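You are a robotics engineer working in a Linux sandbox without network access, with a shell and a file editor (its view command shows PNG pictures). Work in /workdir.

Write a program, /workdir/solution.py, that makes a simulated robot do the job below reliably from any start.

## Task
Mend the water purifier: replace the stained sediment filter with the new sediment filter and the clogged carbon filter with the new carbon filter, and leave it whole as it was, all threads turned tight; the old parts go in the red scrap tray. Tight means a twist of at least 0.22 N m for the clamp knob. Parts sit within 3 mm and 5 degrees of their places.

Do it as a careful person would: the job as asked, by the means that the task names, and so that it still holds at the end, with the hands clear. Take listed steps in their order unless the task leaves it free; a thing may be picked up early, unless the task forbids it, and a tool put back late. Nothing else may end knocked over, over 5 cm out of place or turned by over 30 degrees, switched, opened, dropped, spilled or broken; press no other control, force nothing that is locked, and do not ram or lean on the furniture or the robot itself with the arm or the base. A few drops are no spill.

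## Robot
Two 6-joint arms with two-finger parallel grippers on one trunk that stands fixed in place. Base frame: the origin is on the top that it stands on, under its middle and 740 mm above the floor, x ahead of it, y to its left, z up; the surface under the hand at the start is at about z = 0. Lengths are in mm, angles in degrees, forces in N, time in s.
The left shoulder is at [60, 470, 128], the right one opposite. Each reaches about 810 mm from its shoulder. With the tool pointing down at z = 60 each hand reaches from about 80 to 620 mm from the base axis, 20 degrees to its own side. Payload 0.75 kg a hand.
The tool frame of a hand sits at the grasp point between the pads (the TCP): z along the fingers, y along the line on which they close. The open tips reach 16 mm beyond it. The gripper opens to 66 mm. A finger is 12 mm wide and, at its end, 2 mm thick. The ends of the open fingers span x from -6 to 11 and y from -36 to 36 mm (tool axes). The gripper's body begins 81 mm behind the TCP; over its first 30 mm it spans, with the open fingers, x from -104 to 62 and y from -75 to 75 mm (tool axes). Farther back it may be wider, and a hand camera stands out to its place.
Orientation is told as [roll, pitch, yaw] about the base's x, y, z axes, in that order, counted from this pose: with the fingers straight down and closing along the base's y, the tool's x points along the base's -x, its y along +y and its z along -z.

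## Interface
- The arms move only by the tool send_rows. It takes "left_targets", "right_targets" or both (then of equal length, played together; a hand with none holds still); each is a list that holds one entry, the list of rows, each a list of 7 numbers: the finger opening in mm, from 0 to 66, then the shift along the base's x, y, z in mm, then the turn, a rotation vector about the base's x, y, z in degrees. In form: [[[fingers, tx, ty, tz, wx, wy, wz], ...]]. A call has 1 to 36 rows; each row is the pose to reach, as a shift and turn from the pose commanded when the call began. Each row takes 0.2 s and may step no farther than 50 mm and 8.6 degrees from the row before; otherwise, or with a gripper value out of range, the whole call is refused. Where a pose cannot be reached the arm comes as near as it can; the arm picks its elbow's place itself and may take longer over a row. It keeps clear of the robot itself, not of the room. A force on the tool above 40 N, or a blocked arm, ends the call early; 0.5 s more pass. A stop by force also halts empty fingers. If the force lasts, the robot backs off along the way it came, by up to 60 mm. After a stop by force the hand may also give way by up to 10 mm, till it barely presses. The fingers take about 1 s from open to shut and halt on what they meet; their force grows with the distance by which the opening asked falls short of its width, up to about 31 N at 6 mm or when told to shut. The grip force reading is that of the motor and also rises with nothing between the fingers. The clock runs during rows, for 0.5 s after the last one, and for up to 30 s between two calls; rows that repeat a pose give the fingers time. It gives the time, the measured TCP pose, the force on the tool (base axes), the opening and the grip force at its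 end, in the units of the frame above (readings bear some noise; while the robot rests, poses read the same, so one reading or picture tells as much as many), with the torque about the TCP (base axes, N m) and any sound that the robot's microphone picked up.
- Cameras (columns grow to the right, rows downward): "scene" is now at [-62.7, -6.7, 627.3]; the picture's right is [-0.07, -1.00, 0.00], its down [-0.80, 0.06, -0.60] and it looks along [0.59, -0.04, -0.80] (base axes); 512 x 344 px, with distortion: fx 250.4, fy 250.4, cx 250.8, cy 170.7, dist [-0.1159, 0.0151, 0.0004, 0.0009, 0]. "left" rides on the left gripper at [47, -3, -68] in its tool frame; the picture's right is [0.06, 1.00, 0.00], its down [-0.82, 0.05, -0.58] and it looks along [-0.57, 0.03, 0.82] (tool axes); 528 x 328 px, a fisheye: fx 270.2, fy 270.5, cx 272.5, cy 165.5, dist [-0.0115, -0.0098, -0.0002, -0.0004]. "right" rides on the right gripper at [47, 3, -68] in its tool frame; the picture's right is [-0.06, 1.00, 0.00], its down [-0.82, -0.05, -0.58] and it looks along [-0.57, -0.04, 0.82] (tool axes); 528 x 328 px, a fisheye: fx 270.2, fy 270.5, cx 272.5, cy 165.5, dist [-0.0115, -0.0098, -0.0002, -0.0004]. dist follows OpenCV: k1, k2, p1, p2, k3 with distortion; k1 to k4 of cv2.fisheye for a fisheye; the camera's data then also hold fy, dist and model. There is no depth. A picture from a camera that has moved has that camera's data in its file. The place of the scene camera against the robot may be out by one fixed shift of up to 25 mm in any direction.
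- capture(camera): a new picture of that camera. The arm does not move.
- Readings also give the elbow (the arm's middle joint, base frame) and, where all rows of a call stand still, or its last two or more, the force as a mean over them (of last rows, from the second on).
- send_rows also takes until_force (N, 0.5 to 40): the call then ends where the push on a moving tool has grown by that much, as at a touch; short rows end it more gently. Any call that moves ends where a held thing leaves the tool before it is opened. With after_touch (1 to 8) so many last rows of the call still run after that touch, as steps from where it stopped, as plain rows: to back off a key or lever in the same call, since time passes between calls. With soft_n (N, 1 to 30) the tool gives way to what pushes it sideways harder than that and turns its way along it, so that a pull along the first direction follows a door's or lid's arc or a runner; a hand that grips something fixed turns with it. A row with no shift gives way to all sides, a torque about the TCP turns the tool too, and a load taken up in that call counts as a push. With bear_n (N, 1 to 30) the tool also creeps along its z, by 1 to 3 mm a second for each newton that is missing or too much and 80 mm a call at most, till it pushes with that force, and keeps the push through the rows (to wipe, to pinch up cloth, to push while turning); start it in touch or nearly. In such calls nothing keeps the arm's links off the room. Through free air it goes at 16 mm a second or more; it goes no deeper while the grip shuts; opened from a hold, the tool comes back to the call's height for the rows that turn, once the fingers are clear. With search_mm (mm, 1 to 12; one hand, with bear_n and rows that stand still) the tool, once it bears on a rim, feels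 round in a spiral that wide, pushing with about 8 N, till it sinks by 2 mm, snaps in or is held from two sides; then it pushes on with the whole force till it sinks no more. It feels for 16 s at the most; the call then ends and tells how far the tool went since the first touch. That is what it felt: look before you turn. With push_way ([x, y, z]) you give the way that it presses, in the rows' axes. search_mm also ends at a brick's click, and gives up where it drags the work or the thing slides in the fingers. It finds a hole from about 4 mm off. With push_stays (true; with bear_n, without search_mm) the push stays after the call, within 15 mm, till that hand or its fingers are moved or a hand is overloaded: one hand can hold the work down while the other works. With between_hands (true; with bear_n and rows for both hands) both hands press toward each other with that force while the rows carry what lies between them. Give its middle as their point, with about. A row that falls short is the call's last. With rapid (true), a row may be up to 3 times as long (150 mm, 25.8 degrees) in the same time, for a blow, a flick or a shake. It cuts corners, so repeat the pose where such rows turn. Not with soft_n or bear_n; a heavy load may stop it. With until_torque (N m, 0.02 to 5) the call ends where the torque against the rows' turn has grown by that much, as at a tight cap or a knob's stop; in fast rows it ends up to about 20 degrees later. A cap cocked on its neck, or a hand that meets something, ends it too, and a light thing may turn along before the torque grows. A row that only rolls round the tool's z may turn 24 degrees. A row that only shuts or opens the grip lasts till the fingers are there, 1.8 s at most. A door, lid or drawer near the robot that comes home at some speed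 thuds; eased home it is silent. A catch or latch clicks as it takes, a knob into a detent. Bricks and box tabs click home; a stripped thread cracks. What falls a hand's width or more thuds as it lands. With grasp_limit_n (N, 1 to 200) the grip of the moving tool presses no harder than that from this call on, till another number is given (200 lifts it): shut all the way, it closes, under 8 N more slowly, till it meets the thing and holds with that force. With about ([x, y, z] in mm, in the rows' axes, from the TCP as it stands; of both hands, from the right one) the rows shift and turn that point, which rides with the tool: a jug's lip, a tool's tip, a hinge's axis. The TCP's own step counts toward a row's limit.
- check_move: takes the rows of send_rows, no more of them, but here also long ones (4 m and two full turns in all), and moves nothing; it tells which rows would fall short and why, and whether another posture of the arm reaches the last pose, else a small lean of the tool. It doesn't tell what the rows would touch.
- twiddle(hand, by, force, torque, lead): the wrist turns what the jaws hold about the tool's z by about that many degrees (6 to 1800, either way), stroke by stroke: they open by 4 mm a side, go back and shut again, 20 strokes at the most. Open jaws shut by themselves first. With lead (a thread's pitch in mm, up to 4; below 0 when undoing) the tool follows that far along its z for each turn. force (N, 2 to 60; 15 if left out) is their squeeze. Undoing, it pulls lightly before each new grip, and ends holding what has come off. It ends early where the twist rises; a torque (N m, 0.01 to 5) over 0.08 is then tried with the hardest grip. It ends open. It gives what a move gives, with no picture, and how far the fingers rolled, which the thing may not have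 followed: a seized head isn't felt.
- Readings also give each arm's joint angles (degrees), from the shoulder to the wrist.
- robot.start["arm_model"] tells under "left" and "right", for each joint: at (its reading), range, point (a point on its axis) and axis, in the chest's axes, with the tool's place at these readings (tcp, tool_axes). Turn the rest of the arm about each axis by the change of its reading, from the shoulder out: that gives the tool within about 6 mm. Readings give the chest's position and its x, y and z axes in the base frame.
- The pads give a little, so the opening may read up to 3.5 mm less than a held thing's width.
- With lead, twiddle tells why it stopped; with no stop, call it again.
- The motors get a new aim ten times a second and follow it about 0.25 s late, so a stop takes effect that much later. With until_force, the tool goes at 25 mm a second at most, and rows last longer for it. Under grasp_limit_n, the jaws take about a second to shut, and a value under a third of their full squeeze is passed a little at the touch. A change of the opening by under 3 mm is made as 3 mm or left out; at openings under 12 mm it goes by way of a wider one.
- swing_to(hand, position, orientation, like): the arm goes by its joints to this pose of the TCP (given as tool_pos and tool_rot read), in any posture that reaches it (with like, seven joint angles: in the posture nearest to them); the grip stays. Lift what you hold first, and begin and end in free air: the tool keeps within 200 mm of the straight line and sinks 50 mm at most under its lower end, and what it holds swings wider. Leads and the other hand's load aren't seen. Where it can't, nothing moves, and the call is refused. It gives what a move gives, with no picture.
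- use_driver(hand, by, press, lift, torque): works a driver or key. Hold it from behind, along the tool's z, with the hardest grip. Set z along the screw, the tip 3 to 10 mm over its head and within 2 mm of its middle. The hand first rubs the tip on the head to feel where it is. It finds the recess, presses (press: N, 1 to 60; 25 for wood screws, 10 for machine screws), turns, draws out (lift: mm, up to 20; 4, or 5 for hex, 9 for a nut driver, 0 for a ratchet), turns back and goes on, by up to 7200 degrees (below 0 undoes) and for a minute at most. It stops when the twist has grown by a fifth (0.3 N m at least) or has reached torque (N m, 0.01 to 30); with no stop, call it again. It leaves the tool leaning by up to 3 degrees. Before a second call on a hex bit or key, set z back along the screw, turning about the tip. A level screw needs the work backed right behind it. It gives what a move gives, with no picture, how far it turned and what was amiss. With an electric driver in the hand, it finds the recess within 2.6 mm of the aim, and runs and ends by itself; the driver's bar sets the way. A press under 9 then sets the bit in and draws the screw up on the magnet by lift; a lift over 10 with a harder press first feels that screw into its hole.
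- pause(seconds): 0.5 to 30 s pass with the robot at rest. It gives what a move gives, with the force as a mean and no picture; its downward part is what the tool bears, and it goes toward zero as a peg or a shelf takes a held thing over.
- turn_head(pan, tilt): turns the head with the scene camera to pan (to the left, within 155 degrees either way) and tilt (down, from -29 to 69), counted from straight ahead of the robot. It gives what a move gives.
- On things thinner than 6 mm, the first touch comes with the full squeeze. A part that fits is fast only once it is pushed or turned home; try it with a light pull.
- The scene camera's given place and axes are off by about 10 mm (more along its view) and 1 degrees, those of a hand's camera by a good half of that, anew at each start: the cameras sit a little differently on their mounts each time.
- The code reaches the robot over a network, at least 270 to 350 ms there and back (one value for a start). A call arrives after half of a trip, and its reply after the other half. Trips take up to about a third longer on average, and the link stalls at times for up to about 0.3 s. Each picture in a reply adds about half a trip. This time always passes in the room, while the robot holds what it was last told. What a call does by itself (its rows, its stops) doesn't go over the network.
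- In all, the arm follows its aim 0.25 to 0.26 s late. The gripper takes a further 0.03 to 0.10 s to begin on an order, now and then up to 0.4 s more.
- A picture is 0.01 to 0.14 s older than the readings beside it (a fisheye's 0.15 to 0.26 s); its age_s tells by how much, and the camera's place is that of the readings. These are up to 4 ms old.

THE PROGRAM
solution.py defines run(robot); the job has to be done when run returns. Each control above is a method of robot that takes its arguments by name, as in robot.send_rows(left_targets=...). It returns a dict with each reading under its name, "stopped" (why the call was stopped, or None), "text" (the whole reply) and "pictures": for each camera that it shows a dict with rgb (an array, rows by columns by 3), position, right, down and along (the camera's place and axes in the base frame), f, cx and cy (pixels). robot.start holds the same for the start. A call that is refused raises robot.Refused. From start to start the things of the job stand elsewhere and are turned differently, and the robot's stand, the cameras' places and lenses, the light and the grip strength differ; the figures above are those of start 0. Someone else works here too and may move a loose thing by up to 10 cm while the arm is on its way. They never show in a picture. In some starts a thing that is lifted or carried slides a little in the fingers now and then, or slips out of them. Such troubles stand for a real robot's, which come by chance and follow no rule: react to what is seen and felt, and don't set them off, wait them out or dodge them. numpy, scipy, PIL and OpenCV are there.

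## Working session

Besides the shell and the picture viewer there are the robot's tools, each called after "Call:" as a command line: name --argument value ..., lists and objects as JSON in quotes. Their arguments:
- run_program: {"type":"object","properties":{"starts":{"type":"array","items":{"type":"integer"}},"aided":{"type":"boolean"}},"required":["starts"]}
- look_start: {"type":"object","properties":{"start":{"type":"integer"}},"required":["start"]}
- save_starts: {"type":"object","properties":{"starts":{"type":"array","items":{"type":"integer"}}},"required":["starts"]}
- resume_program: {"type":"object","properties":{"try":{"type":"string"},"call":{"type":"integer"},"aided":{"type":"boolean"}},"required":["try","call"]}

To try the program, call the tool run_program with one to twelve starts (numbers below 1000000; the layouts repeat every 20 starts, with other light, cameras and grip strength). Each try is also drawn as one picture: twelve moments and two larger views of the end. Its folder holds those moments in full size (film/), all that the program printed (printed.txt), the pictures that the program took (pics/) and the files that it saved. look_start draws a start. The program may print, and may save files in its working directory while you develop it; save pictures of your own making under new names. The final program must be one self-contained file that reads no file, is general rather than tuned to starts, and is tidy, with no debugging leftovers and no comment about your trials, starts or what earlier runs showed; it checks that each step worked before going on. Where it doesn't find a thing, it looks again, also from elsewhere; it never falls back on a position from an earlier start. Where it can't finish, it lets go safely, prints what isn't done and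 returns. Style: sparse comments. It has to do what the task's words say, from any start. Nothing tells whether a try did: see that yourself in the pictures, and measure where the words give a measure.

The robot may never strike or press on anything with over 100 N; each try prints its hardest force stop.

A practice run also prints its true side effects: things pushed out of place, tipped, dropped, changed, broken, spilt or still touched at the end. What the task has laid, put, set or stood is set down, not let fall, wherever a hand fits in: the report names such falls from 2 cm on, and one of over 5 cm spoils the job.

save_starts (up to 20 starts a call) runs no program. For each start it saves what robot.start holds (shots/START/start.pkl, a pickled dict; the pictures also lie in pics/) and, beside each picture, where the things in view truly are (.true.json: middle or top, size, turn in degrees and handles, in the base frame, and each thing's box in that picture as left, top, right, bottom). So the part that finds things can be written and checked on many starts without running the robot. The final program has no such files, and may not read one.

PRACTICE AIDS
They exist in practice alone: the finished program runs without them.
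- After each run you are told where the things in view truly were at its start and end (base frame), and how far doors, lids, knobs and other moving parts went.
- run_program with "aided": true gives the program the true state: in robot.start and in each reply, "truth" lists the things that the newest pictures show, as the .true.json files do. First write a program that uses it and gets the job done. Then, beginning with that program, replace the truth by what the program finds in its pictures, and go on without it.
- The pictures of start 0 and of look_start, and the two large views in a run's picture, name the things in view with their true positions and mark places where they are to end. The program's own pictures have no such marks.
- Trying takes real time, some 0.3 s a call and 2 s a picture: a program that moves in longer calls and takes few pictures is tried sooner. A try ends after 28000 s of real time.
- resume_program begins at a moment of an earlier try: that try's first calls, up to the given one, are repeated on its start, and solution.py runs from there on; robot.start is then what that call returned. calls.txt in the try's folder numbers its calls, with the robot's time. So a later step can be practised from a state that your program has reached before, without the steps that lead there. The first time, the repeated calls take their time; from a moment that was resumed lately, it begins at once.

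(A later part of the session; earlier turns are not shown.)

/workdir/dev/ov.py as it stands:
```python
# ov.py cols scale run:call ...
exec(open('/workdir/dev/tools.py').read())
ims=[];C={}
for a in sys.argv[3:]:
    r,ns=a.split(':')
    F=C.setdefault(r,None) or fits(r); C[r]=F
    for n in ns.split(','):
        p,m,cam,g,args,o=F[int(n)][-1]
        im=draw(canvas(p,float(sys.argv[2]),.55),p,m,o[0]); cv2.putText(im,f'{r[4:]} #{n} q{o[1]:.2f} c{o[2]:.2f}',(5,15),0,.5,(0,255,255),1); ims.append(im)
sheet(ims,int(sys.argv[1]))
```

```bash
cd /workdir; cat dev/p6_a_search.py dev/p6_job.py
```

```text
# ---------------------------------------------------------------- stray things

class Lead(collections.namedtuple('Lead', 'pose credit support doubt')):
    """How a stray thing may lie. The credit sums all pictures; the support is that of the best close one."""

    @property
    def worth(self):
        return self.credit + self.support - self.doubt


class Search:
    def __init__(self, table, thing):
        self.table, self.thing, self.model, self.lost = table, thing, thing.model, thing.summit
        self.seat = (table.purifier.pose @ table.seats[thing])[:3, 3]
        self.zone = Box(2.8 * self.model.radius, 132, 132 + self.model.height) if self.seat[2] > 90 else Box(110, 26, 126)
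        self.views, self.leads = [], []

    def masked(self, picture, camera):
        """The picture with only the tints of the bare table, and with only those round the thing's seat."""
        low, top = copy.copy(picture), copy.copy(picture)
        hide_shapes(low, ROBOT_FEET, camera)
        for other in self.table.standing:
            hide_shapes(low, [shape for shape in other.model.shapes if shape.solid and shape.z1 > 10], camera @ other.pose)
        hide_shapes(top, [self.zone], camera @ self.table.purifier.pose)
        return [picture.altered(tints=np.where(shown, picture.tints, UNKNOWN)) for shown in (low.clear, ~top.clear)]

    def doubt(self, T):
        """Grows if the thing would lie inside a solid or the table, hang in the air, have gone far, or be where it was missed."""
        ground = lambda points: np.max([top * (gap < 3) for gap, top in self.table.gaps(points, solid=True)], 0)
        points, summit = apply(T, np.vstack([points for _, points in self.model.spots])), self.model.summit(T)
        buried = (points[:, 2] < ground(points) - 12) | (off_robot(points[:, None]) < -12)
        lowest = apply(T, self.model.corners)[:, 2].min()
        afloat = np.clip((max(lowest - ground(summit), 2 - lowest) - 20) / 25, 0, 1)
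        missed = sum(norm(summit - place) < 45 for place in self.thing.missed)
        return buried.mean() + afloat + max(norm((summit - self.lost)[:2]) - 150, 0) / 1000 + missed / 2

    def weigh(self, view, T, radius):
        camera, low, high = view
        if norm(apply(camera @ T, self.model.middle)) < self.model.radius + self.model.height / 2 + radius:
            return Lead(T, 0, 0, self.doubt(T))
        picture = high if apply(T, self.model.corners)[:, 2].min() > 0.68 * self.zone.z0 else low
        if radius:
            T = sweep(coarse(picture, self.model, camera @ T), self.model, camera, T, radius, 0, 0, 1)[0][1]
        T, credit = appraise(picture, self.model, camera @ T)
        T = self.model.levelled(inv(camera) @ T)
        return Lead(T, credit, max(credit * picture.fisheye, 0), self.doubt(T))

    def guesses(self, view, place, radius, lift):
        """Rough poses that suit a view: on the table round a place, and on the purifier."""
        camera, low, high = view
        model, grounds = self.model, [(low, place * [1, 1, 0], radius, lift, self.thing.leans)]
        if norm((self.seat - place)[:2]) < radius + 60:
            grounds.append((high, self.seat, 90, 20, (0, 15) if model.period else self.thing.leans))
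        for picture, foot, radius, lift, leans in grounds:
            for lean in leans:
                T, turn = model.stance(foot, lean), 90 if lean == 90 and not model.period else 180
                small = coarse(suited(picture, model, camera @ T), model, camera @ T, 18 if model.squat else 24)
                yield from (guess for _, guess in sweep(small, model, camera, T, radius, lift, turn, 3))

    def best(self, leads, count):
        """The best leads, but only a few for any one place."""
        kept = []
        for lead in sorted(leads, key=lambda lead: -lead.worth):
            if sum(norm(self.model.summit(lead.pose) - self.model.summit(other.pose)) < 45 for other in kept) < 4:
                kept.append(lead)
        return kept[:count]

    def add(self, picture, camera, place, radius, lift):
        view, leads = (camera, *self.masked(picture, camera)), []
        for old in self.leads:
            new = self.weigh(view, old.pose, 25)
            leads.append((new if new.credit - new.doubt > old.support - old.doubt else old)._replace(credit=old.credit + new.credit))
        for new in self.best([self.weigh(view, T, 0) for T in self.guesses(view, place, radius, lift)], 7):
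            leads.append(new._replace(credit=new.credit + sum(self.weigh(other, new.pose, 25).credit for other in self.views)))
        self.views.append(view)
        self.leads = self.best(leads, 12)

    def way_up(self, T):
        """A round thing looks much the same from both ends, and its plain top fits even where the sole is up."""
        credit = lambda end: max(self.weigh(view, end, 25).credit for view in self.views[2:]) - 0.06 * end[2, 2]
        return T if self.model.period else max(self.model.ends(T), key=credit)

# ---------------------------------------------------------------- the table

class Table:
    """What stands where, and how the hands move things about."""

    def __init__(self, robot):
        self.robot = robot
        readings = dict(robot.start)
        self.hands = {name: Hand(robot, name, readings) for name in SHOULDER}
        self.purifier = Thing('purifier', CLOSED_BODY)
        self.standing, self.reserved, self.seats = [self.purifier], [], {}
        self.scene_shift, self.gaze, self.before = np.zeros(3), (0, 0), None

    # ------------------------------------------------------------ finding things

    def scene(self):
        picture = Picture(self.robot.capture(camera='scene')['pictures']['scene'])
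        picture.pose = shifted(picture.pose, self.scene_shift)
        return picture

    def face(self, pan, tilt):
        if norm(np.subtract(self.gaze, (pan, tilt))) > 0.1:
            self.robot.turn_head(pan=float(pan), tilt=float(tilt))
            self.gaze = pan, tilt

    def spot(self, picture, thing, radius, lift=0):
        """Search the scene camera's picture for a thing. Gives its pose, or None."""
        T, share, tint = locate(picture, thing.model, inv(picture.pose), thing.pose, radius, lift, 180, 1)
        if share < 0.45 or tint < 0.4:
            return None
        T, eye = picture.pose @ T, picture.pose[:3, 3]
        top = apply(T, Z * thing.model.height)
        level = eye + (top - eye) * (thing.pose[2, 3] + thing.model.height - eye[2]) / (top[2] - eye[2])
        turn = wrap(yaw_of(T) - yaw_of(thing.pose), thing.model.period or 1)
        thing.pose = upright(*level[:2], thing.pose[2, 3], yaw_of(thing.pose) + turn)
        thing.views = {}
        return T

    def find(self, thing, radius=130):
        """Look for a thing with the scene camera, from several directions if need be."""
        self.clear()
        pan = np.clip(heading(thing.pose[:2, 3] + [60, 0]), -70, 70)
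        for turn, reach in ((None, radius), ((pan, 62), radius), ((pan / 2, 50), 480), ((35, 62), 480), ((-35, 62), 480)):
            if turn:
                self.face(*turn)
            if self.spot(self.scene(), thing, reach) is not None:
                return
        thing.astray = thing in self.seats
        raise Trouble(f'the {thing.name} is not to be seen')

    def view(self, hand, point, distance):
        """Bring a hand's camera over a point; farther off, if something is in the way."""
        self.clear(hand)
        while self.room(apply(hand.viewpoint(point, distance), hull(66))) < self.leeway:
            distance += 15
        hand.opening = 66
        hand.travel(hand.viewpoint(point, distance), self.headroom(hand))

    def sight(self, hand, thing):
        """Go and look at a thing from some way off; find it anew if it is not there."""
        hand.recall(self.purifier if thing.astray else thing)
        for distance in (190, 230, 160, 190):
            expected = thing.summit
            self.view(hand, expected, distance + 0.8 * thing.own.radius * thing.astray)
            found = hand.look(thing, 55, 15, 8)
            if found and norm(thing.summit - expected) < 45:
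                return
            if not found and not thing.astray:
                self.find(thing)
        thing.astray = thing in self.seats
        thing.missed.append(thing.summit)
        raise Trouble(f'the {hand.name} hand cannot make out the {thing.name}')

    def nearest(self, point):
        return min(self.hands.values(), key=lambda hand: norm(point - SHOULDER[hand.name]))

    def overview(self):
        self.clear()
        self.face(0, 62)
        return self.scene()

    def search(self, thing):
        """Find a stray thing, however it lies. Look where the scene has changed, where it was lost and behind the purifier."""
        self.forget(thing)
        search, lost, purifier = Search(self, thing), thing.summit, self.purifier.pose[:3, 3]
        picture = self.overview()
        for view in (picture.changes(self.before or picture), picture):
            search.add(view, inv(picture.pose), lost, 460, 0)
        lost[2] = max(top * (gap < 1) for gap, top in self.gaps(lost)) + 30
        behind = purifier + 125 * unit((purifier - picture.pose[:3, 3]) * [1, 1, 0])
        visited = []
        for _ in range(6):
            first, *others = (thing.own.summit(lead.pose) for lead in search.leads)
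            sure = search.leads[0].worth > 1.2 or search.leads[0].support - search.leads[0].doubt > 0.3
            points = [first] if sure else [first, lost, behind, *others]
            points = [point for point in points if all(norm(point - other) > 55 for other in visited)]
            if not points:
                break
            visited.append(points[0])
            hand = self.nearest(points[0])
            hand.recall(self.purifier)
            self.view(hand, points[0], 180 + thing.own.radius)
            search.add(hand.picture(), hand.mount @ inv(hand.pose), points[0], 80, 22)
        leads = [lead for lead in search.leads if lead.support > 0 and lead.worth > 0.15]
        if not leads:
            raise Trouble(f'the {thing.name} is not to be found')
        T = search.way_up(leads[0].pose)
        if thing.own.period:
            T = min(T @ TURNS[::6], key=lambda alike: norm(difference(alike, thing.pose)[3:]))
        thing.pose = shifted(T, Z * thing.own.sunk(T))

    # ------------------------------------------------------------ room

    @property
    def leeway(self):
        """How far to keep off the known things; a stray one may lie on them."""
        return 75 if any(thing.astray for thing in self.seats) else 25

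    def headroom(self, hand):
        """The TCP's height at which the hand and its load pass over everything."""
        return (hand.grasp[2, 3] if hand.held else 16) + self.purifier.model.height + self.leeway

    def clear(self, but=None):
        for hand in self.hands.values():
            rest = np.array([250, hand.side * 400, 300])
            if hand is not but and norm(hand.pose[:3, 3] - rest) > 40:
                R = rot(-Z * bearing(hand.name, hand.pose[:3, 3])) @ hand.pose[:3, :3] if hand.held else DOWN
                hand.travel(pose(rest, rot(Z * bearing(hand.name, rest)) @ R), self.headroom(hand))

    def gaps(self, points, but=None, solid=False):
        """For each solid on the table, the points' level distances from it and the height of its top."""
        for thing in self.standing:
            shapes = [(thing.pose, shape) for shape in thing.own.shapes if thing is not but]
            shapes += [(thing.pose @ at, shape) for part, at in thing.parts.items() if part is not but for shape in part.own.shapes]
            for T, shape in shapes:
                if shape.solid or not solid:
                    yield np.maximum(shape.gap(apply(inv(T), points)), 0), T[2, 3] + shape.z1

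    def room(self, points, but=None):
        return np.min([np.hypot(gap, np.maximum(points[..., 2] - top, 0)).min(-1) for gap, top in self.gaps(points, but)], 0)

    def costs(self, hand, thing, tools):
        """How awkward it is to hold a thing in each of these tool poses. Over AWKWARD it cannot be done."""
        outside = np.vstack([hull(thing.top.opening), bite(thing.top)])
        points = outside @ tools[:, :3, :3].transpose(0, 2, 1) + tools[:, None, :3, 3]
        room = np.minimum(self.room(points, thing), off_robot(points))
        angles = np.array([joints(hand.name, T) for T in tools])
        spin = np.abs([spin_of(hand.name, T) for T in tools])
        lean = np.degrees(np.arccos(np.clip(-tools[:, 2, 2], -1, 1)))
        faults = [5 * (3 - room), 3 * (np.minimum(0.15 * norm(outside - PAD, axis=1), 12) - points[..., 2]).max(1),
                  np.maximum(JOINT_RANGE[0] - angles, angles - JOINT_RANGE[1]).max(1), lean - 55, (spin - 75) / 20,
                  [SLACK - slack(hand.name, shifted(T, Z * 30)) for T in tools]]
        return np.maximum(20 - room, 0) + 0.08 * spin + 0.4 * lean + 3 * np.maximum(faults, 0).sum(0)

    def hold_costs(self, hand, thing, place, grip=None):
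        tools = place @ (grip or thing.top).holds
        return self.costs(hand, thing, tools.reshape(-1, 4, 4)).reshape(tools.shape[:2])

    def turn_costs(self, thing, place):
        """A round thing may be set down turned by any of TURNS; a square one by quarters, but on its seat rather not."""
        return np.where(YAWS % 90, np.inf, (YAWS > 0) * (20 if place[2, 3] else 6)) if thing.own.period else 0 * YAWS

    def choose(self, hand, thing, goal):
        """The best way to take a thing, as (cost, grip, tool pose in its frame): as it has fallen, or so as to suit a goal."""
        grip = thing.fallen if goal is None else thing.top
        costs = self.hold_costs(hand, thing, self.pose_of(thing), grip)
        if goal is not None:
            there = self.hold_costs(hand, thing, goal)
            there = np.min([np.roll(there, -i, 0) + cost for i, cost in enumerate(self.turn_costs(thing, goal))], 0)
            costs = 0.85 * np.maximum(costs, there) + 0.15 * np.minimum(costs, there)
        return costs.min(), grip, grip.holds[np.unravel_index(costs.argmin(), costs.shape)]

    def facing(self, hand, place):
        """The turn with which the held thing is best brought to a place."""
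        return TURNS[np.argmin(self.costs(hand, hand.held, place @ TURNS @ inv(hand.grasp)) + self.turn_costs(hand.held, place))]

    def best_hand(self, thing, place):
        return min(self.hands.values(), key=lambda hand: self.hold_costs(hand, thing, place).min())

    def free_places(self, thing, hands):
        """Places on the table near the robot and in reach of these hands, and their merits; the roomiest first."""
        ways = circle(1, 0, 36)[:, :2]
        outlines = [apply(other.pose, other.own.corners) for other in self.standing + self.reserved if other is not thing]
        outlines += [shape.corners() for shape in ROBOT]
        bounds = [(outline[:, :2] @ ways.T).max(0) for outline in outlines]
        places = np.array([(x, y) for x in range(20, 360, 10) for y in range(-400, 401, 10)], float)
        reach = np.array([norm(places - SHOULDER[hand.name][:2], axis=1) for hand in hands])
        strain = np.interp(reach, [120, 240, 560, 610, 900], [120, 0, 0, 12, 600]).sum(0) + 0.03 * places[:, 0]
        if len(set(hands)) > 1:
            strain += np.maximum(150 - norm(places, axis=1), 0)
        spans = [(apply(turn, thing.own.shapes[0].corners())[:, :2] @ ways.T).min(0) for turn in TURNS]
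        room = np.array([np.min([(places @ ways.T + span - bound).max(1) for bound in bounds], 0) for span in spans])
        merits = np.minimum(room, (45 if thing.own.period else 60) + room / 10) - strain - 1000 * (room < 10)
        if room.max() < 10:
            raise Trouble(f'there is no room to put the {thing.name} down')
        ranks = np.unique(np.geomspace(1, 6000, 900).astype(int))
        turns, spots = np.unravel_index(np.argsort(-merits, None)[ranks], merits.shape)
        return np.array([upright(*places[i], 0, YAWS[k]) for k, i in zip(turns, spots)]), merits[turns, spots]

    def carry(self, hand, target):
        """Take the load to a tool pose, low over the table but clear of all that stands on it."""
        start, outside = hand.pose, hand.outside
        shares = np.linspace(0, 1, 31)
        straight = np.array([between(hand.name, start, target, s) for s in shares])
        aside = unit(np.cross(Z, (target - start)[:3, 3]))
        routes = []
        for bulge in range(-180, 181, 30):
            way = straight.copy()
            way[:, :3, 3] = (way[:, :3, 3] + np.outer(np.sin(np.pi * shares), aside * bulge)) * [1, 1, 0]
            points = outside @ way[:, :3, :3].transpose(0, 2, 1) + way[:, None, :3, 3]
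            ground = np.max([top * (gap < 20) for gap, top in self.gaps(points)], 0)
            floor = (ground + 20 - points[..., 2]).max(1)
            floor[[0, -1]] = np.maximum(floor[[0, -1]], [start[2, 3], target[2, 3]])
            run = np.cumsum([0, *norm(np.diff(way[:, :3, 3], axis=0), axis=1)])
            way[:, 2, 3] = (floor - 1.3 * np.abs(run[:, None] - run)).max(1)
            trespass = np.maximum(35 - off_robot(points), 0)
            trespass += np.maximum(way[:, 0, 3] - max(start[0, 3], target[0, 3]) - 15, 0) + np.maximum(-way[:, 0, 3], 0)
            trespass += [max(SLACK / 2 - slack(hand.name, T), 0) / 4 for T in way]
            routes.append((run[-1] * (100 + (way[:, 2, 3] + points[..., 2].min(1)).mean()) / 100 + 2 * trespass.sum(), way))
        way = min(routes, key=lambda route: route[0])[1]
        hand.go(target, 30, via=[hand.reachable(T) for T in way])

    # ------------------------------------------------------------ taking and putting

    def host(self, thing):
        return next((other for other in self.standing if thing in other.parts), thing)

    def pose_of(self, thing):
        host = self.host(thing)
        return host.pose @ host.parts.get(thing, np.eye(4))

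    def close_in(self, hand, thing, grip, hold):
        """Bring the open fingers round a thing, measuring on the way."""
        target = lambda: self.pose_of(thing) @ hold
        hand.grip, hand.opening = grip, grip.opening
        first = target() @ pose(-Z * (grip.over + 28))
        hand.go(first, 20, via=[hand.reachable(shifted(first, Z * np.clip(hand.pose[2, 3] - first[2, 3], 0, 60)))])
        for _ in range(4):
            if not hand.look(self.host(thing), 18, 8, 5):
                raise Trouble(f'the {thing.name} is not where it was seen')
            if grip.width < 15:  # a wall leaves the fingers room enough, and cannot be measured from nearer
                return hand.settle(target(), 2, 2, step=10)
            above = target() @ pose(-Z * (grip.over + 15))
            if norm(difference(above, hand.pose)[:2]) < 2.5:
                break
            hand.settle(above, 1.5, 2)
        for _ in range(4):
            hand.settle(target(), 1.1, 3, step=8)
            if not hand.look(self.host(thing), 6, 4, 2):
                raise Trouble(f'the {thing.name} is not where it was seen')
            if norm((target() - hand.pose)[:2, 3]) < 2.4 and abs((target() - hand.pose)[2, 3]) < 4.4:
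                return
        raise Trouble(f'the {hand.name} hand does not get to the {thing.name}')

    def seize(self, hand, thing, hold):
        hand.fingers(0)
        if abs(hand.width - hand.grip.width) > 4.5:
            raise Trouble(f'the fingers did not close on the {thing.name}')
        thing.pose = self.pose_of(thing)
        grasp = inv(hand.pose) @ thing.pose
        hand.held, hand.grasp = thing, shifted(grasp, -Y * apply(grasp @ hold, PAD)[1])
        self.forget(thing)
        thing.missed = []

    def forget(self, thing):
        self.host(thing).parts.pop(thing, None)
        self.standing = [other for other in self.standing if other is not thing]
        thing.views = {}

    def lift(self, hand, by):
        hand.go(shifted(hand.pose, Z * by), 7)

    def set_down(self, hand, place):
        thing = hand.held
        self.carry(hand, shifted(place, Z * 30) @ inv(hand.grasp))
        hand.inspect()
        hand.go(shifted(place, Z * 16) @ inv(hand.grasp), 8)
        before, left = np.inf, self.bear(hand, place, 11)
        while before - left > 1.5 and left > -15:
            before, left = left, self.bear(hand, place, 6)
        if left > 15:
            raise Trouble(f'the {thing.name} does not come down')
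        T = hand.pose @ hand.grasp
        hand.rise += place[2, 3] - T[2, 3]
        thing.pose, thing.astray = upright(*T[:2, 3], place[2, 3], yaw_of(T)), hand.grip is thing.fallen
        self.standing.append(thing)
        hand.release()
        hand.look(thing)

    def park(self, hand, *others):
        """Set the load down on a free place, where the other hands can reach it too."""
        places, merits = self.free_places(hand.held, [hand, *others])
        places = places @ hand.held.own.stance(np.zeros(3), hand.grip.lean)
        self.set_down(hand, places[np.argmax(merits - self.costs(hand, hand.held, places @ inv(hand.grasp)))])

    def pick(self, hand, thing, goal):
        """Take a thing up in a way that suits the place where it is to go."""
        self.sight(hand, self.host(thing))
        cost, grip, hold = self.choose(hand, thing, goal)
        if cost > AWKWARD:
            raise Trouble(f'the {hand.name} hand has no way to take the {thing.name}')
        self.close_in(hand, thing, grip, hold)
        self.seize(hand, thing, hold)
        self.extract(hand)

    def extract(self, hand):
        """Lift the load clear of where it stands; a filter is also drawn out from among the others."""
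        foot = (hand.pose @ hand.grasp - self.purifier.pose)[:3, 3]
        inside = norm(foot[:2]) < 70
        self.lift(hand, hand.held.depth if inside else 24)
        if inside and foot[2] < 70:
            hand.go(shifted(hand.pose, foot * [0.8, 0.8, 0]), 15)

    def put_aside(self, hand, thing, *others):
        self.pick(hand, thing, self.free_places(thing, [hand, *others])[0][0])
        self.park(hand, *others)

    def fetch(self, hand, thing, goal):
        """Get a thing into a hand that is to bring it to the goal. If it stands badly for that, it is moved first."""
        other = self.best_hand(thing, self.pose_of(thing))
        apart = max(self.hold_costs(other, thing, self.pose_of(thing)).min(), self.hold_costs(hand, thing, goal).min())
        if self.choose(hand, thing, goal)[0] > min(apart + (RELAY if thing.own.period else 6), AWKWARD):
            self.put_aside(other, thing, hand)
        self.pick(hand, thing, goal)

    def bear(self, hand, seat, rows, force=3, stir=0.0, twist=0.0, **options):
        """Let the load sink onto what is under it, stirring and twisting it if asked. Gives its height over the seat."""
        start = hand.pose
        middle = (start @ hand.grasp)[:3, 3]
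        path = []
        for i in range(rows):
            size = np.sin(np.pi * (i + 1) / rows)
            aside = rot(Z * 55 * i) @ X * stir * size
            path.append(shifted(turned(rot(Z * twist * size * np.sin(0.6 * i)), middle) @ start, aside))
        hand.send(path, bear_n=force, push_way=[0, 0, -1], **options)
        return (hand.pose @ hand.grasp)[2, 3] - seat[2, 3]

    def sink(self, hand, seat, rim):
        """Ease the load down into its seat. If it misses the way in, it stops rim above it. Tells whether it went home."""
        left = (hand.pose @ hand.grasp)[2, 3] - seat[2, 3]
        left, searched = self.bear(hand, seat, min(int(left / 2.2) + 3, 30)), False
        for _ in range(5):
            if left < min(rim / 2, 4):
                return True
            before, left = left, self.bear(hand, seat, 20, 5, 2.5, 4 if left < 12 and hand.held.own.period else 0)
            if before - left < 1.5 and left > min(rim / 2, 4):
                if searched or left < rim - 4:
                    return False
                left, searched = self.bear(hand, seat, 3, 4, search_mm=6), True
                hand.send([hand.pose] * 6, soft_n=2)
        return False

    # ------------------------------------------------------------ mishaps

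    def hand_over(self, giver):
        """Pass a thing that is held as it has fallen to the other hand, which takes it by its top. Gives that hand."""
        thing, taker = giver.held, self.hands[OTHER[giver.name]]
        if giver.grip is SIDE_GRIP:
            offer = pose(R=pointing(-90 * giver.side, 40))
        else:
            offer = pose(R=align(-Z, -giver.side * Y) @ DOWN)
            offer = pose(R=align((offer @ giver.grasp)[:3, 2], offer[:3, 2], 0.5)) @ offer
        self.carry(giver, shifted(offer, MEETING - apply(offer @ giver.grasp, thing.own.middle)))
        thing.pose = giver.pose @ giver.grasp
        target = holding(apply(thing.pose, Z * thing.contact), heading(-thing.pose[:3, 2]), 66)
        hold = inv(thing.pose) @ target
        taker.recall(self.purifier)
        taker.go(target @ pose(-Z * 110))
        if not any(taker.look(thing, radius, 25, 15) for radius in (22, 55)):
            raise Trouble(f'the {taker.name} hand cannot make out the {thing.name}')
        self.close_in(taker, thing, thing.top, hold)
        self.seize(taker, thing, hold)
        giver.release()
        self.clear(taker)
        return taker

    def rescue(self, thing):
        """Stand a stray thing on a free place. A filter may stand on either end."""
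        ends = thing.own.ends(thing.pose) if thing.fallen is SIDE_GRIP else [thing.pose]
        options = []
        for hand, thing.pose in itertools.product(self.hands.values(), ends):
            for goal in (self.free_places(thing, [hand])[0][0], None):
                options.append((self.choose(hand, thing, goal)[0], hand, thing.pose, goal))
        _, hand, thing.pose, goal = min(options, key=lambda option: option[0])
        self.pick(hand, thing, goal)
        self.park(self.hand_over(hand) if goal is None else hand)

    def free_hands(self):
        """Draw the empty hands back, and put down what the others hold."""
        for hand in sorted(self.hands.values(), key=lambda hand: bool(hand.held)):
            if hand.held:
                self.extract(hand)
                self.park(hand)
            elif hand.grip:
                hand.release()
            self.clear(self.hands[OTHER[hand.name]])
```

```bash
cd /workdir; cat dev/p7_steps.py
```

```text
# ---------------------------------------------------------------- the job

class Job(Table):
    def __init__(self, robot):
        super().__init__(robot)
        self.cover = Thing('cover', COVER, 68, 34, 62, (0, 90, 115, 140, 164, 180), under_grip((70.5, 0, 24), 7, 60, 44))
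        self.knob = Thing('clamp knob', KNOB, 9, 34, 30, (0, 90, 180), under_grip((0, 0, 13), 34, 13, 40))
        self.head = Thing('filter head', HEAD, 22, 40, 66, (0, 166, 180), under_grip((38, 38, 4), 55, 10, 24))
        filters = lambda **kinds: {kind: Thing(f'{state} {kind} filter', filter_model(tint), 78, 44, 32) for kind, (state, tint) in kinds.items()}
        self.old = filters(sediment=('stained', 'brown'), carbon=('clogged', 'soot'))
        self.new = filters(sediment=('new', 'white'), carbon=('new', 'blue'))
        self.kept = filters(membrane=('sound', 'green'), mineral=('sound', 'pink'))
        self.scrap = Thing('scrap tray', tray_model('red', 30))
        self.spares = Thing('spares tray', tray_model('purple', 13))
        self.seats = {self.head: pose(HEAD_SEAT), self.knob: pose(KNOB_SEAT), self.cover: pose(COVER_SEAT)}
        self.purifier.parts = dict(self.seats)
        self.seats.update({group[kind]: pose(SOCKETS[kind]) for group in (self.old, self.new, self.kept) for kind in group})
        self.standing += [self.scrap, self.spares, *self.new.values()]
        self.as_found = {}
        self.surveyed = self.oriented = self.tight = False

    def survey(self):
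        """Find everything. What a hand's camera shows of the purifier corrects the scene camera's place."""
        purifier = self.purifier
        self.clear()
        for hand in self.hands.values():
            hand.calibrate()
        self.find(purifier, 480)
        self.near, self.far = sorted(self.hands.values(), key=lambda hand: norm(purifier.pose[:3, 3] - SHOULDER[hand.name]))
        self.sight(self.near, purifier)
        self.clear()
        seen = self.spot(self.scene(), copy.copy(purifier), 70, 40)
        if seen is None or norm((purifier.pose - seen)[:3, 3] + self.scene_shift) > 55:
            raise Trouble('the cameras disagree about the purifier')
        self.scene_shift += (purifier.pose - seen)[:3, 3]
        for thing in (self.scrap, self.spares):
            self.find(thing, 480)
        for thing in self.new.values():
            thing.pose = shifted(self.spares.pose, Z * 4)
            self.find(thing)
        self.head.pose = self.free_places(self.head, [self.near])[0][0]
        self.reserved, self.surveyed = [self.head], True

    def take_off(self, hand, part):
        self.as_found.setdefault(part, self.before)
        self.put_aside(hand, part)

    def remove_cover(self):
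        self.take_off(self.far, self.cover)

    def at_knob(self, hand, spin):
        """The tool pose round the knob, finger tips just over the head, with the wrist rolled by spin."""
        point = apply(self.purifier.pose, (KNOB_SEAT + self.purifier.parts[self.knob][:3, 3]) / 2 + Z * self.knob.contact)
        yaw = bearing(hand.name, point)
        return pose(point, pointing(yaw, hand.tilt_for(point + Z * 10, yaw))) @ pose(-Z * PAD[2], rot(Z * spin))

    def knob_height(self, hand):
        """Measure the knob's lift off its seat, against the head."""
        picture, seat = hand.picture(), self.purifier.parts[self.knob]
        if not any(hand.look(self.purifier, *search, picture) for search in ((6, 4, 2), (18, 8, 12))):
            raise Trouble('the clamp knob cannot be made out')
        camera = hand.mount @ inv(hand.pose)
        guesses = [camera @ self.purifier.pose @ seat @ pose(Z * dz) for dz in (0, -2.5, 2.5)]
        T = max((refine(picture, KNOB.edges, G, G, [1, 1, 5, 0.1, 0.1, 0.01]) for G in guesses), key=lambda fit: fit[1])[0]
        return (inv(camera @ self.purifier.pose) @ T)[2, 3] - KNOB_SEAT[2]

    def take_knob(self, hand, spin):
        """Roll the open hand to spin and shut it on the knob. Gives the knob's lift off its seat."""
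        hand.roll(hand.pose, spin - hand.spin)
        for _ in range(6):
            height = self.knob_height(hand)
            if (np.abs(difference(self.at_knob(hand, spin), hand.pose)[:3]) > [1.8, 1.8, 4.8]).any():
                hand.settle(self.at_knob(hand, spin), 1.1, 3, step=6)
                continue
            hand.fingers(0)
            if abs(hand.width - self.knob.top.width) < 3:
                hand.grasp = inv(hand.pose) @ self.pose_of(self.knob)
                return height
            hand.fingers(52)
            hand.go(shifted(hand.pose, Z * 4))
        raise Trouble('the fingers do not close on the clamp knob')

    def reach_knob(self, hand):
        self.sight(hand, self.purifier)
        point = apply(self.pose_of(self.knob), Z * self.knob.contact)
        yaw = bearing(hand.name, point)
        hold = inv(self.pose_of(self.knob)) @ holding(point, yaw, hand.tilt_for(point + Z * 45, yaw))
        self.close_in(hand, self.knob, self.knob.top, hold)

    def unscrew(self):
        hand, parts = self.near, self.purifier.parts
        self.reach_knob(hand)
        for _ in range(14):
            height = (self.take_knob(hand, SWEEP / 2) + parts[self.knob][2, 3] - KNOB_SEAT[2]) / 2
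            off = height > THREAD - 1 and self.comes_off(hand)
            if not off:
                hand.roll(hand.pose, -SWEEP, STROKE)
                parts[self.knob] = pose(KNOB_SEAT + Z * min(height + STROKE, THREAD))
                off = height + STROKE > THREAD - 0.5 and self.comes_off(hand)
            if off:
                hand.roll(hand.pose, -hand.spin)
                return self.park(hand)
            hand.fingers(52)
        raise Trouble('the clamp knob does not come off')

    def comes_off(self, hand):
        """Pull lightly at the knob, and lift it off if it follows."""
        start, seat, hand.held = hand.pose, self.purifier.parts.pop(self.knob), self.knob
        hand.send([start] * 11, bear_n=2, push_way=[0, 0, 1])
        picture = hand.picture()
        hand.inspect(picture)
        hand.look(self.purifier, 8, 14, 4, picture)
        gap = (hand.pose @ hand.grasp)[2, 3] - KNOB_SEAT[2]
        if gap > THREAD + 4:
            self.lift(hand, max(34 - gap, 1))
            return True
        hand.go(start, 3)
        hand.held, self.purifier.parts[self.knob] = None, seat
        return False

    def remove_head(self):
        self.reserved = []
        self.take_off(self.near, self.head)

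    def orient(self):
        """Tell by the filters' colours which way round the open purifier stands."""
        hand, purifier = self.near, self.purifier
        purifier.own, purifier.parts = OPEN_BODY, {part: self.seats[part] for part in (*self.old.values(), *self.kept.values())}
        hand.recall(purifier)
        hand.travel(hand.viewpoint(apply(purifier.pose, Z * 126), 200), self.headroom(hand))
        picture, camera = hand.picture(), hand.mount @ inv(hand.pose)
        turns = [pose(R=rot(Z * yaw)) for yaw in (0, 90, 180, 270)]
        fits = [locate(picture, purifier.model, camera, purifier.pose @ turn, 20, 8, 5, 4) for turn in turns]
        turn = turns[np.argmax([fit.share + fit.tint for fit in fits])]
        purifier.pose, purifier.views = purifier.pose @ turn, {}
        for part in (self.head, self.cover):
            self.seats[part] = inv(turn) @ self.seats[part]
        if not hand.look(purifier, 20, 8, 5, picture):
            raise Trouble('the open purifier cannot be made out')
        self.oriented = True
        self.audit(hand, picture)

    def audit(self, hand, picture):
        """Check that the filters stand straight in their sockets."""
        def share(part):
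            T = hand.mount @ inv(hand.pose) @ self.pose_of(part)
            return refine(picture, FILTER_TOP.edges, T, T, [1.5, 1.5, 1, 0.01, 0.01, 0.01], (3, 2))[1]
        worst = min(self.purifier.parts, key=share)
        if share(worst) < 0.3:
            worst.pose, worst.astray = self.pose_of(worst), True
            raise Trouble(f'the {worst.name} has been knocked aside')

    def scrap_place(self, hand):
        """A corner of the scrap tray: the farthest one, or the one opposite what is already in it."""
        corners = [self.scrap.pose @ pose((x, y, 4)) for x in (-28, 28) for y in (-28, 28)]
        shunned = [self.pose_of(part)[:3, 3] for part in self.scrap.parts] or [SHOULDER[hand.name]]
        return max(corners, key=lambda corner: min(norm(corner[:3, 3] - at) for at in shunned))

    def discard(self, old):
        hand = self.best_hand(old, self.scrap.pose @ pose(Z * 4))
        self.fetch(hand, old, self.scrap_place(hand))
        hand.recall(self.scrap)
        for _ in range(3):
            place = self.scrap.pose @ pose(Z * 59)
            place = shifted(place, -(rot(Z * bearing(hand.name, place[:3, 3])) @ X) * 65)
            self.carry(hand, place @ self.facing(hand, place) @ inv(hand.grasp))
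            if hand.look(self.scrap, 55, 0, 8):
                place = self.scrap_place(hand)
                self.set_down(hand, place @ self.facing(hand, place))
                self.standing.remove(old)
                self.scrap.parts[old] = inv(self.scrap.pose) @ old.pose
                return
            self.find(self.scrap)
        raise Trouble('the scrap tray cannot be made out')

    def toward(self, hand, seat):
        """A function that gives the tool pose which holds the load some way off its seat."""
        hand.recall(self.purifier)
        turn = self.facing(hand, self.purifier.pose @ seat)
        return lambda by: self.purifier.pose @ shifted(seat, by) @ turn @ inv(hand.grasp)

    def line_up(self, hand, at, height):
        """Hold the load at a height over its seat, measuring both."""
        for _ in range(4):
            hand.settle(at(Z * height), 0.8, 2, step=12)
            picture = hand.picture()
            hand.inspect(picture)
            if not hand.look(self.purifier, 8, 5, 3, picture):
                raise Trouble('the purifier cannot be made out')
            if norm((at(Z * height) - hand.pose)[:2, 3]) < 1.2:
                break

    def insert(self, new):
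        purifier, seat = self.purifier, self.seats[new]
        hand = self.best_hand(new, purifier.pose @ seat)
        self.fetch(hand, new, purifier.pose @ seat)
        at = self.toward(hand, seat)
        self.carry(hand, at(seat[:3, 3] * [0.8, 0.8, 0] + Z * 34))
        if not hand.look(purifier, 25, 10, 6):
            raise Trouble('the purifier is not where it was seen')
        for _ in range(3):
            self.line_up(hand, at, 24)
            if self.sink(hand, purifier.pose @ seat, 12):
                purifier.parts[new] = seat
                hand.release()
                hand.look(purifier)
                return
        raise Trouble(f'the {new.name} does not go into its socket')

    def behold(self):
        """Measure the purifier by the scene camera. Gives the camera's direction and the pose that it shows."""
        self.clear()
        self.face(heading(self.purifier.pose[:2, 3] + [60, 0]), 55)
        seen = self.spot(self.scene(), copy.copy(self.purifier), 40, 15)
        if seen is None:
            raise Trouble('the purifier is not where it was seen')
        return self.gaze, seen

    def guide(self, hand, view, error=12):
        """Place the purifier under the head or the cover, which hides it from the hand's camera."""
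        part, (gaze, seen) = hand.held, view
        self.face(*gaze)
        picture = self.scene()
        camera = inv(picture.pose) @ seen
        tool = camera @ inv(self.purifier.pose) @ hand.pose
        hide_hull(picture, apply(tool, jaws(hand.width)))
        edges, rise = (COVER_OUTLINE.edges, 0.8) if part is self.cover else (part.own.edges, 0.1)
        guess, spread = tool @ hand.grasp, [error, error, rise, 0.01, 0.01, 4]
        fits = [refine(picture, edges, T, guess, spread, (4, 3, 2, 2)) for _, T in slide(picture, edges, guess, error + 2, 4)]
        T, share, _ = max(fits, key=lambda fit: fit[1] - norm((fit[0] - guess)[:3, 3]) / 150)
        if share < 0.45:
            raise Trouble(f'the {part.name} cannot be made out over the purifier')
        hand.adopt(self.purifier, hand.grasp @ inv(T) @ camera)

    def work_in(self, hand, at, rim):
        """Lower the load past the rim of its seat, circling and twisting a little so that it finds the way in."""
        heights = np.interp(range(36), [0, 11], [(hand.pose - at(Z * 0))[2, 3], rim - 10])
        sizes = np.sin(np.interp(range(36), [6, 35], [0, np.pi]))
        path = [at(Z * height + rot(Z * 40 * i) @ X * 4.5 * size) @ hand.grasp @ pose(R=rot(Z * 3 * size * np.sin(1.1 * i))) @ inv(hand.grasp)
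                for i, (height, size) in enumerate(zip(heights, sizes))]
        hand.send(hand.shaken(path, np.interp(range(36), [29, 34], [0.7, 0])))

    def fit(self, hand, part, heights, rim):
        """Bring the head or the cover down onto the purifier, guided by the scene camera."""
        purifier, seat = self.purifier, self.seats[part]
        view = self.behold()
        self.fetch(hand, part, shifted(purifier.pose @ seat, Z * 52))
        hand.inspect()
        at = self.toward(hand, seat)
        self.carry(hand, at(Z * 68))
        for _ in range(4):
            hand.inspect()
            self.guide(hand, view)
            for height in heights:
                for _ in range(3):
                    hand.settle(at(Z * height), 0.8, 2, step=8)
                    self.guide(hand, view, 6)
                    off = difference(at(Z * height) @ hand.grasp, hand.pose @ hand.grasp)
                    if norm(off[:2]) < 1.8 and norm(off[3:]) < 1.5:
                        break
            self.work_in(hand, at, rim)
            if self.sink(hand, purifier.pose @ seat, rim) if part is self.head else self.bear(hand, purifier.pose @ seat, 5) < 2.8:
                part.pose, part.astray = purifier.pose @ seat, True
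                hand.release()
                if likeness(self.as_found[part], self.overview(), part.own, view[1] @ seat) < 0.85:
                    raise Trouble(f'the {part.name} sits askew')
                purifier.parts[part], part.astray = seat, False
                return
            hand.go(at(Z * 60), 7)
        raise Trouble(f'the {part.name} does not go on')

    def fit_head(self):
        for part in (*self.kept.values(), *self.new.values()):
            if part not in self.purifier.parts:
                self.insert(part)
        self.fit(self.near, self.head, [52], 40)
        self.purifier.own, self.purifier.parts = CLOSED_BODY, {self.head: self.purifier.parts[self.head]}

    def fit_cover(self):
        goal = shifted(self.purifier.pose @ self.seats[self.cover], Z * 52)
        cost = lambda hand: min(self.choose(hand, self.cover, goal)[0], self.hold_costs(hand, self.cover, goal).min() + RELAY)
        self.fit(min(self.hands.values(), key=cost), self.cover, [52, 20], 7)

    def fit_knob(self):
        hand, purifier, seat = self.near, self.purifier, pose(KNOB_SEAT + Z * THREAD)
        self.fetch(hand, self.knob, purifier.pose @ seat)
        hand.inspect()
        at = self.toward(hand, seat)
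        self.carry(hand, at(Z * 30))
        if not hand.look(purifier, 25, 10, 6):
            raise Trouble('the purifier is not where it was seen')
        self.line_up(hand, at, 15)
        if not self.sink(hand, purifier.pose @ seat, 6.5):
            raise Trouble('the clamp knob does not go onto its rod')
        hand.held, purifier.parts[self.knob] = None, seat
        hand.fingers(52)

    def tighten(self):
        """Screw the knob down, then turn it on in small steps until its twist is well past tight."""
        hand, parts = self.near, self.purifier.parts
        if norm((hand.pose - self.at_knob(hand, 0))[:3, 3]) > 15:
            self.reach_knob(hand)
        twist = lambda: -hand.read('torque') @ hand.pose[:3, 2]
        running = [0.1]
        for _ in range(14):
            height = (self.take_knob(hand, -SWEEP / 2) + parts[self.knob][2, 3] - KNOB_SEAT[2]) / 2
            stopped = hand.roll(hand.pose, SWEEP, rate=20 if height > 2 else 12, bear_n=2, push_way=[0, 0, -1], until_torque=0.15)['stopped']
            height -= PITCH * (SWEEP / 2 + hand.spin) / 360
            parts[self.knob] = pose(KNOB_SEAT + Z * max(height, 0))
            if not stopped:
                running.append(twist())
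            while stopped and height < 2 and hand.spin < SWEEP / 2:
                if twist() > np.median(running) + TWIST:
                    self.tight = True
                    break
                hand.roll(hand.pose, 7)
            hand.fingers(52)
            if self.tight:
                self.lift(hand, 40)
                hand.roll(hand.pose, -hand.spin)
                hand.grip = None
                return
        raise Trouble('the clamp knob does not get tight')

    def steps(self):
        """The steps in their order: what each is to achieve, how it is done, and whether that is so now."""
        fitted = lambda part: part in self.purifier.parts
        aside = lambda part: part in self.standing
        yield 'find the parts', self.survey, lambda: self.surveyed
        yield 'take the cover off', self.remove_cover, lambda: aside(self.cover)
        yield 'unscrew the clamp knob', self.unscrew, lambda: aside(self.knob)
        yield 'take the filter head off', self.remove_head, lambda: aside(self.head)
        yield 'find the old filters', self.orient, lambda: self.oriented
        for old, new in zip(self.old.values(), self.new.values()):
            yield f'scrap the {old.name}', functools.partial(self.discard, old), lambda old=old: old in self.scrap.parts
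            yield f'fit the {new.name}', functools.partial(self.insert, new), functools.partial(fitted, new)
        yield 'put the filter head back', self.fit_head, lambda: fitted(self.head)
        yield 'put the clamp knob back', self.fit_knob, lambda: fitted(self.knob)
        yield 'tighten the clamp knob', self.tighten, lambda: self.tight
        yield 'put the cover back', self.fit_cover, lambda: fitted(self.cover)

    def recover(self):
        """After a mishap: free the hands, stand up what has fallen, and measure the purifier anew."""
        self.free_hands()
        for thing in filter(lambda thing: thing.astray, self.seats):
            self.search(thing)
            if thing is self.knob and lean_of(thing.pose) < 25 and norm((thing.pose - self.purifier.pose)[:3, 3] - KNOB_SEAT) < 22:
                self.purifier.parts[thing], thing.astray = pose(KNOB_SEAT + Z * THREAD), False  # back on its thread
            else:
                self.rescue(thing)
        if self.head in self.standing and not self.oriented:
            self.purifier.own, self.purifier.parts = STRIPPED_BODY, {}
        if self.surveyed:
            self.sight(self.near, self.purifier)
        if self.oriented and self.head not in self.purifier.parts:
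            self.audit(self.near, self.near.picture())

    def attempt(self, what, step, done):
        """Try a step a few times, mending what went wrong in between. Tells whether it worked."""
        for number in range(6):
            try:
                if number:
                    self.recover()
                if not done():
                    if self.surveyed and not any(hand.grip for hand in self.hands.values()):
                        self.before = self.overview()
                    step()
                return True
            except Exception as trouble:
                print(f'Trying to {what}: {trouble}.')
        return False

    def leave(self):
        for _ in range(3):
            try:
                return self.free_hands()
            except Exception as trouble:
                print(f'Trying to free the hands: {trouble}.')

    def work(self):
        steps = list(self.steps())
        while steps and self.attempt(*steps[0]):
            steps.pop(0)
        self.leave()
        print('Not done: ' + '; '.join(what for what, *_ in steps) + '.' if steps else 'The purifier is mended.')


def run(robot):
    Job(robot).work()
```

```bash
cd /workdir; cp -r dev old/c11 2>/dev/null; cat dev/sub.py; cat mk.sh; cat dev/g12.py; cat dev/off.py | head -60; cat /tmp/t6.py; python3 dev/ov.py 3 1.2 078_start94:258,260,263
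```

```text
def sub(f,a,b,n=1):
    f='/workdir/dev/'+f; s=open(f).read(); assert s.count(a)>=1,(f,a); open(f,'w').write(s.replace(a,b,n))
def cut(f,a,b,new):
    """replace from the start of a up to (not including) b"""
    f='/workdir/dev/'+f; s=open(f).read(); i=s.index(a); j=s.index(b,i+1) if b else len(s); open(f,'w').write(s[:i]+new+s[j:])
#!/bin/bash
# mk.sh script [run checkpoint-name]
cd /workdir; cat dev/p[0-9]_*.py dev/dbg.py > solution.py
if [ -n "$2" ]; then f=$(ls runs/$2/ck_$3_*.pkl | tail -1); n=${f##*_}; n=${n%.pkl}; echo "CALL0=$n" >> solution.py; echo "STATE='$(base64 -w0 $f)'" >> solution.py; echo "resume runs/$2 call $n"; fi
cat dev/$1.py >> solution.py; python3 -m py_compile solution.py
def run(robot):
    job=begin(robot); rng=np.random.default_rng(int(robot.start['pictures']['scene']['rgb'].sum()))
    try:
        if 'STATE' not in globals(): full(job,0,4)
        for k in range(6):
            f=list(job.old.values())[k%2]; DROPS[f.name]=[round(rng.uniform(20,110))]; print('PLAN',f.name,DROPS)
            if not job.attempt('drop',functools.partial(job.discard,f),lambda: f in job.standing): print('GAVE UP'); break
            DROPS.clear()
            for g in (f,*job.old.values(),*job.kept.values()):
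                if not job.attempt('back',functools.partial(job.insert,g),lambda: g in job.purifier.parts): print('GAVE UP back'); return
            checkpoint(job,'loop')
    finally: finish(); print('\n'*2500)
# offline: load a checkpoint.  exec this, then job=load(run,name)
import glob,pickle,io,sys,time
for f in sorted(glob.glob('/workdir/dev/p[0-9]_*.py')): exec(open(f).read())
np.set_printoptions(precision=1,suppress=True,linewidth=200)
def unpic(d,T,c):
    p=Picture(d); p.pose=T; p.clear=np.unpackbits(c)[:p.clear.size].reshape(p.clear.shape)>0; return p
def load(run,name):
    f=sorted(glob.glob(f'/workdir/runs/{run}/ck_{name}_*.pkl'))[0]; n=int(f.split('_')[-1][:-4])
    L=pickle.load(open(f'/workdir/runs/{run}/log.pkl','rb')); R={}
    import re; n0=re.search(r'CALL0=(\d+)',open(f'/workdir/runs/{run}/solution.py').read()); n0=int(n0[1]) if n0 else 0
    for _,_,o in L[:n-n0]: R.update(o)
    class U(pickle.Unpickler):
        def persistent_load(s,i): return unpic(*i[1:]) if isinstance(i,tuple) else None if i=='robot' else R if i=='readings' else globals()[i[6:]]
    return U(open(f,'rb')).load()
exec(open('/workdir/dev/off.py').read())
def loadn(f):
    class U(pickle.Unpickler):
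        def persistent_load(s,i): return unpic(*i[1:]) if isinstance(i,tuple) else None if i=='robot' else {} if i=='readings' else globals()[i[6:]]
    return U(open(f,'rb')).load()
job=loadn('/workdir/runs/077_start77/ck_trouble_188.pkl'); th=job.old['carbon']; print(th.pose, job.purifier.pose)
for h in job.hands.values():
    c=job.hold_costs(h,th,th.pose); print(h.name,c.min(1).round(),c.argmin(1))
    T=th.pose@th.top.holds[np.unravel_index(c.argmin(),c.shape)]
    print(job.room(apply(T,hull(64)),th),job.room(apply(T,jaws(44)),th),spin_of(h.name,T),180-lean_of(T))
    print(job.hold_costs(h,th,th.pose,th.fallen).min())
```

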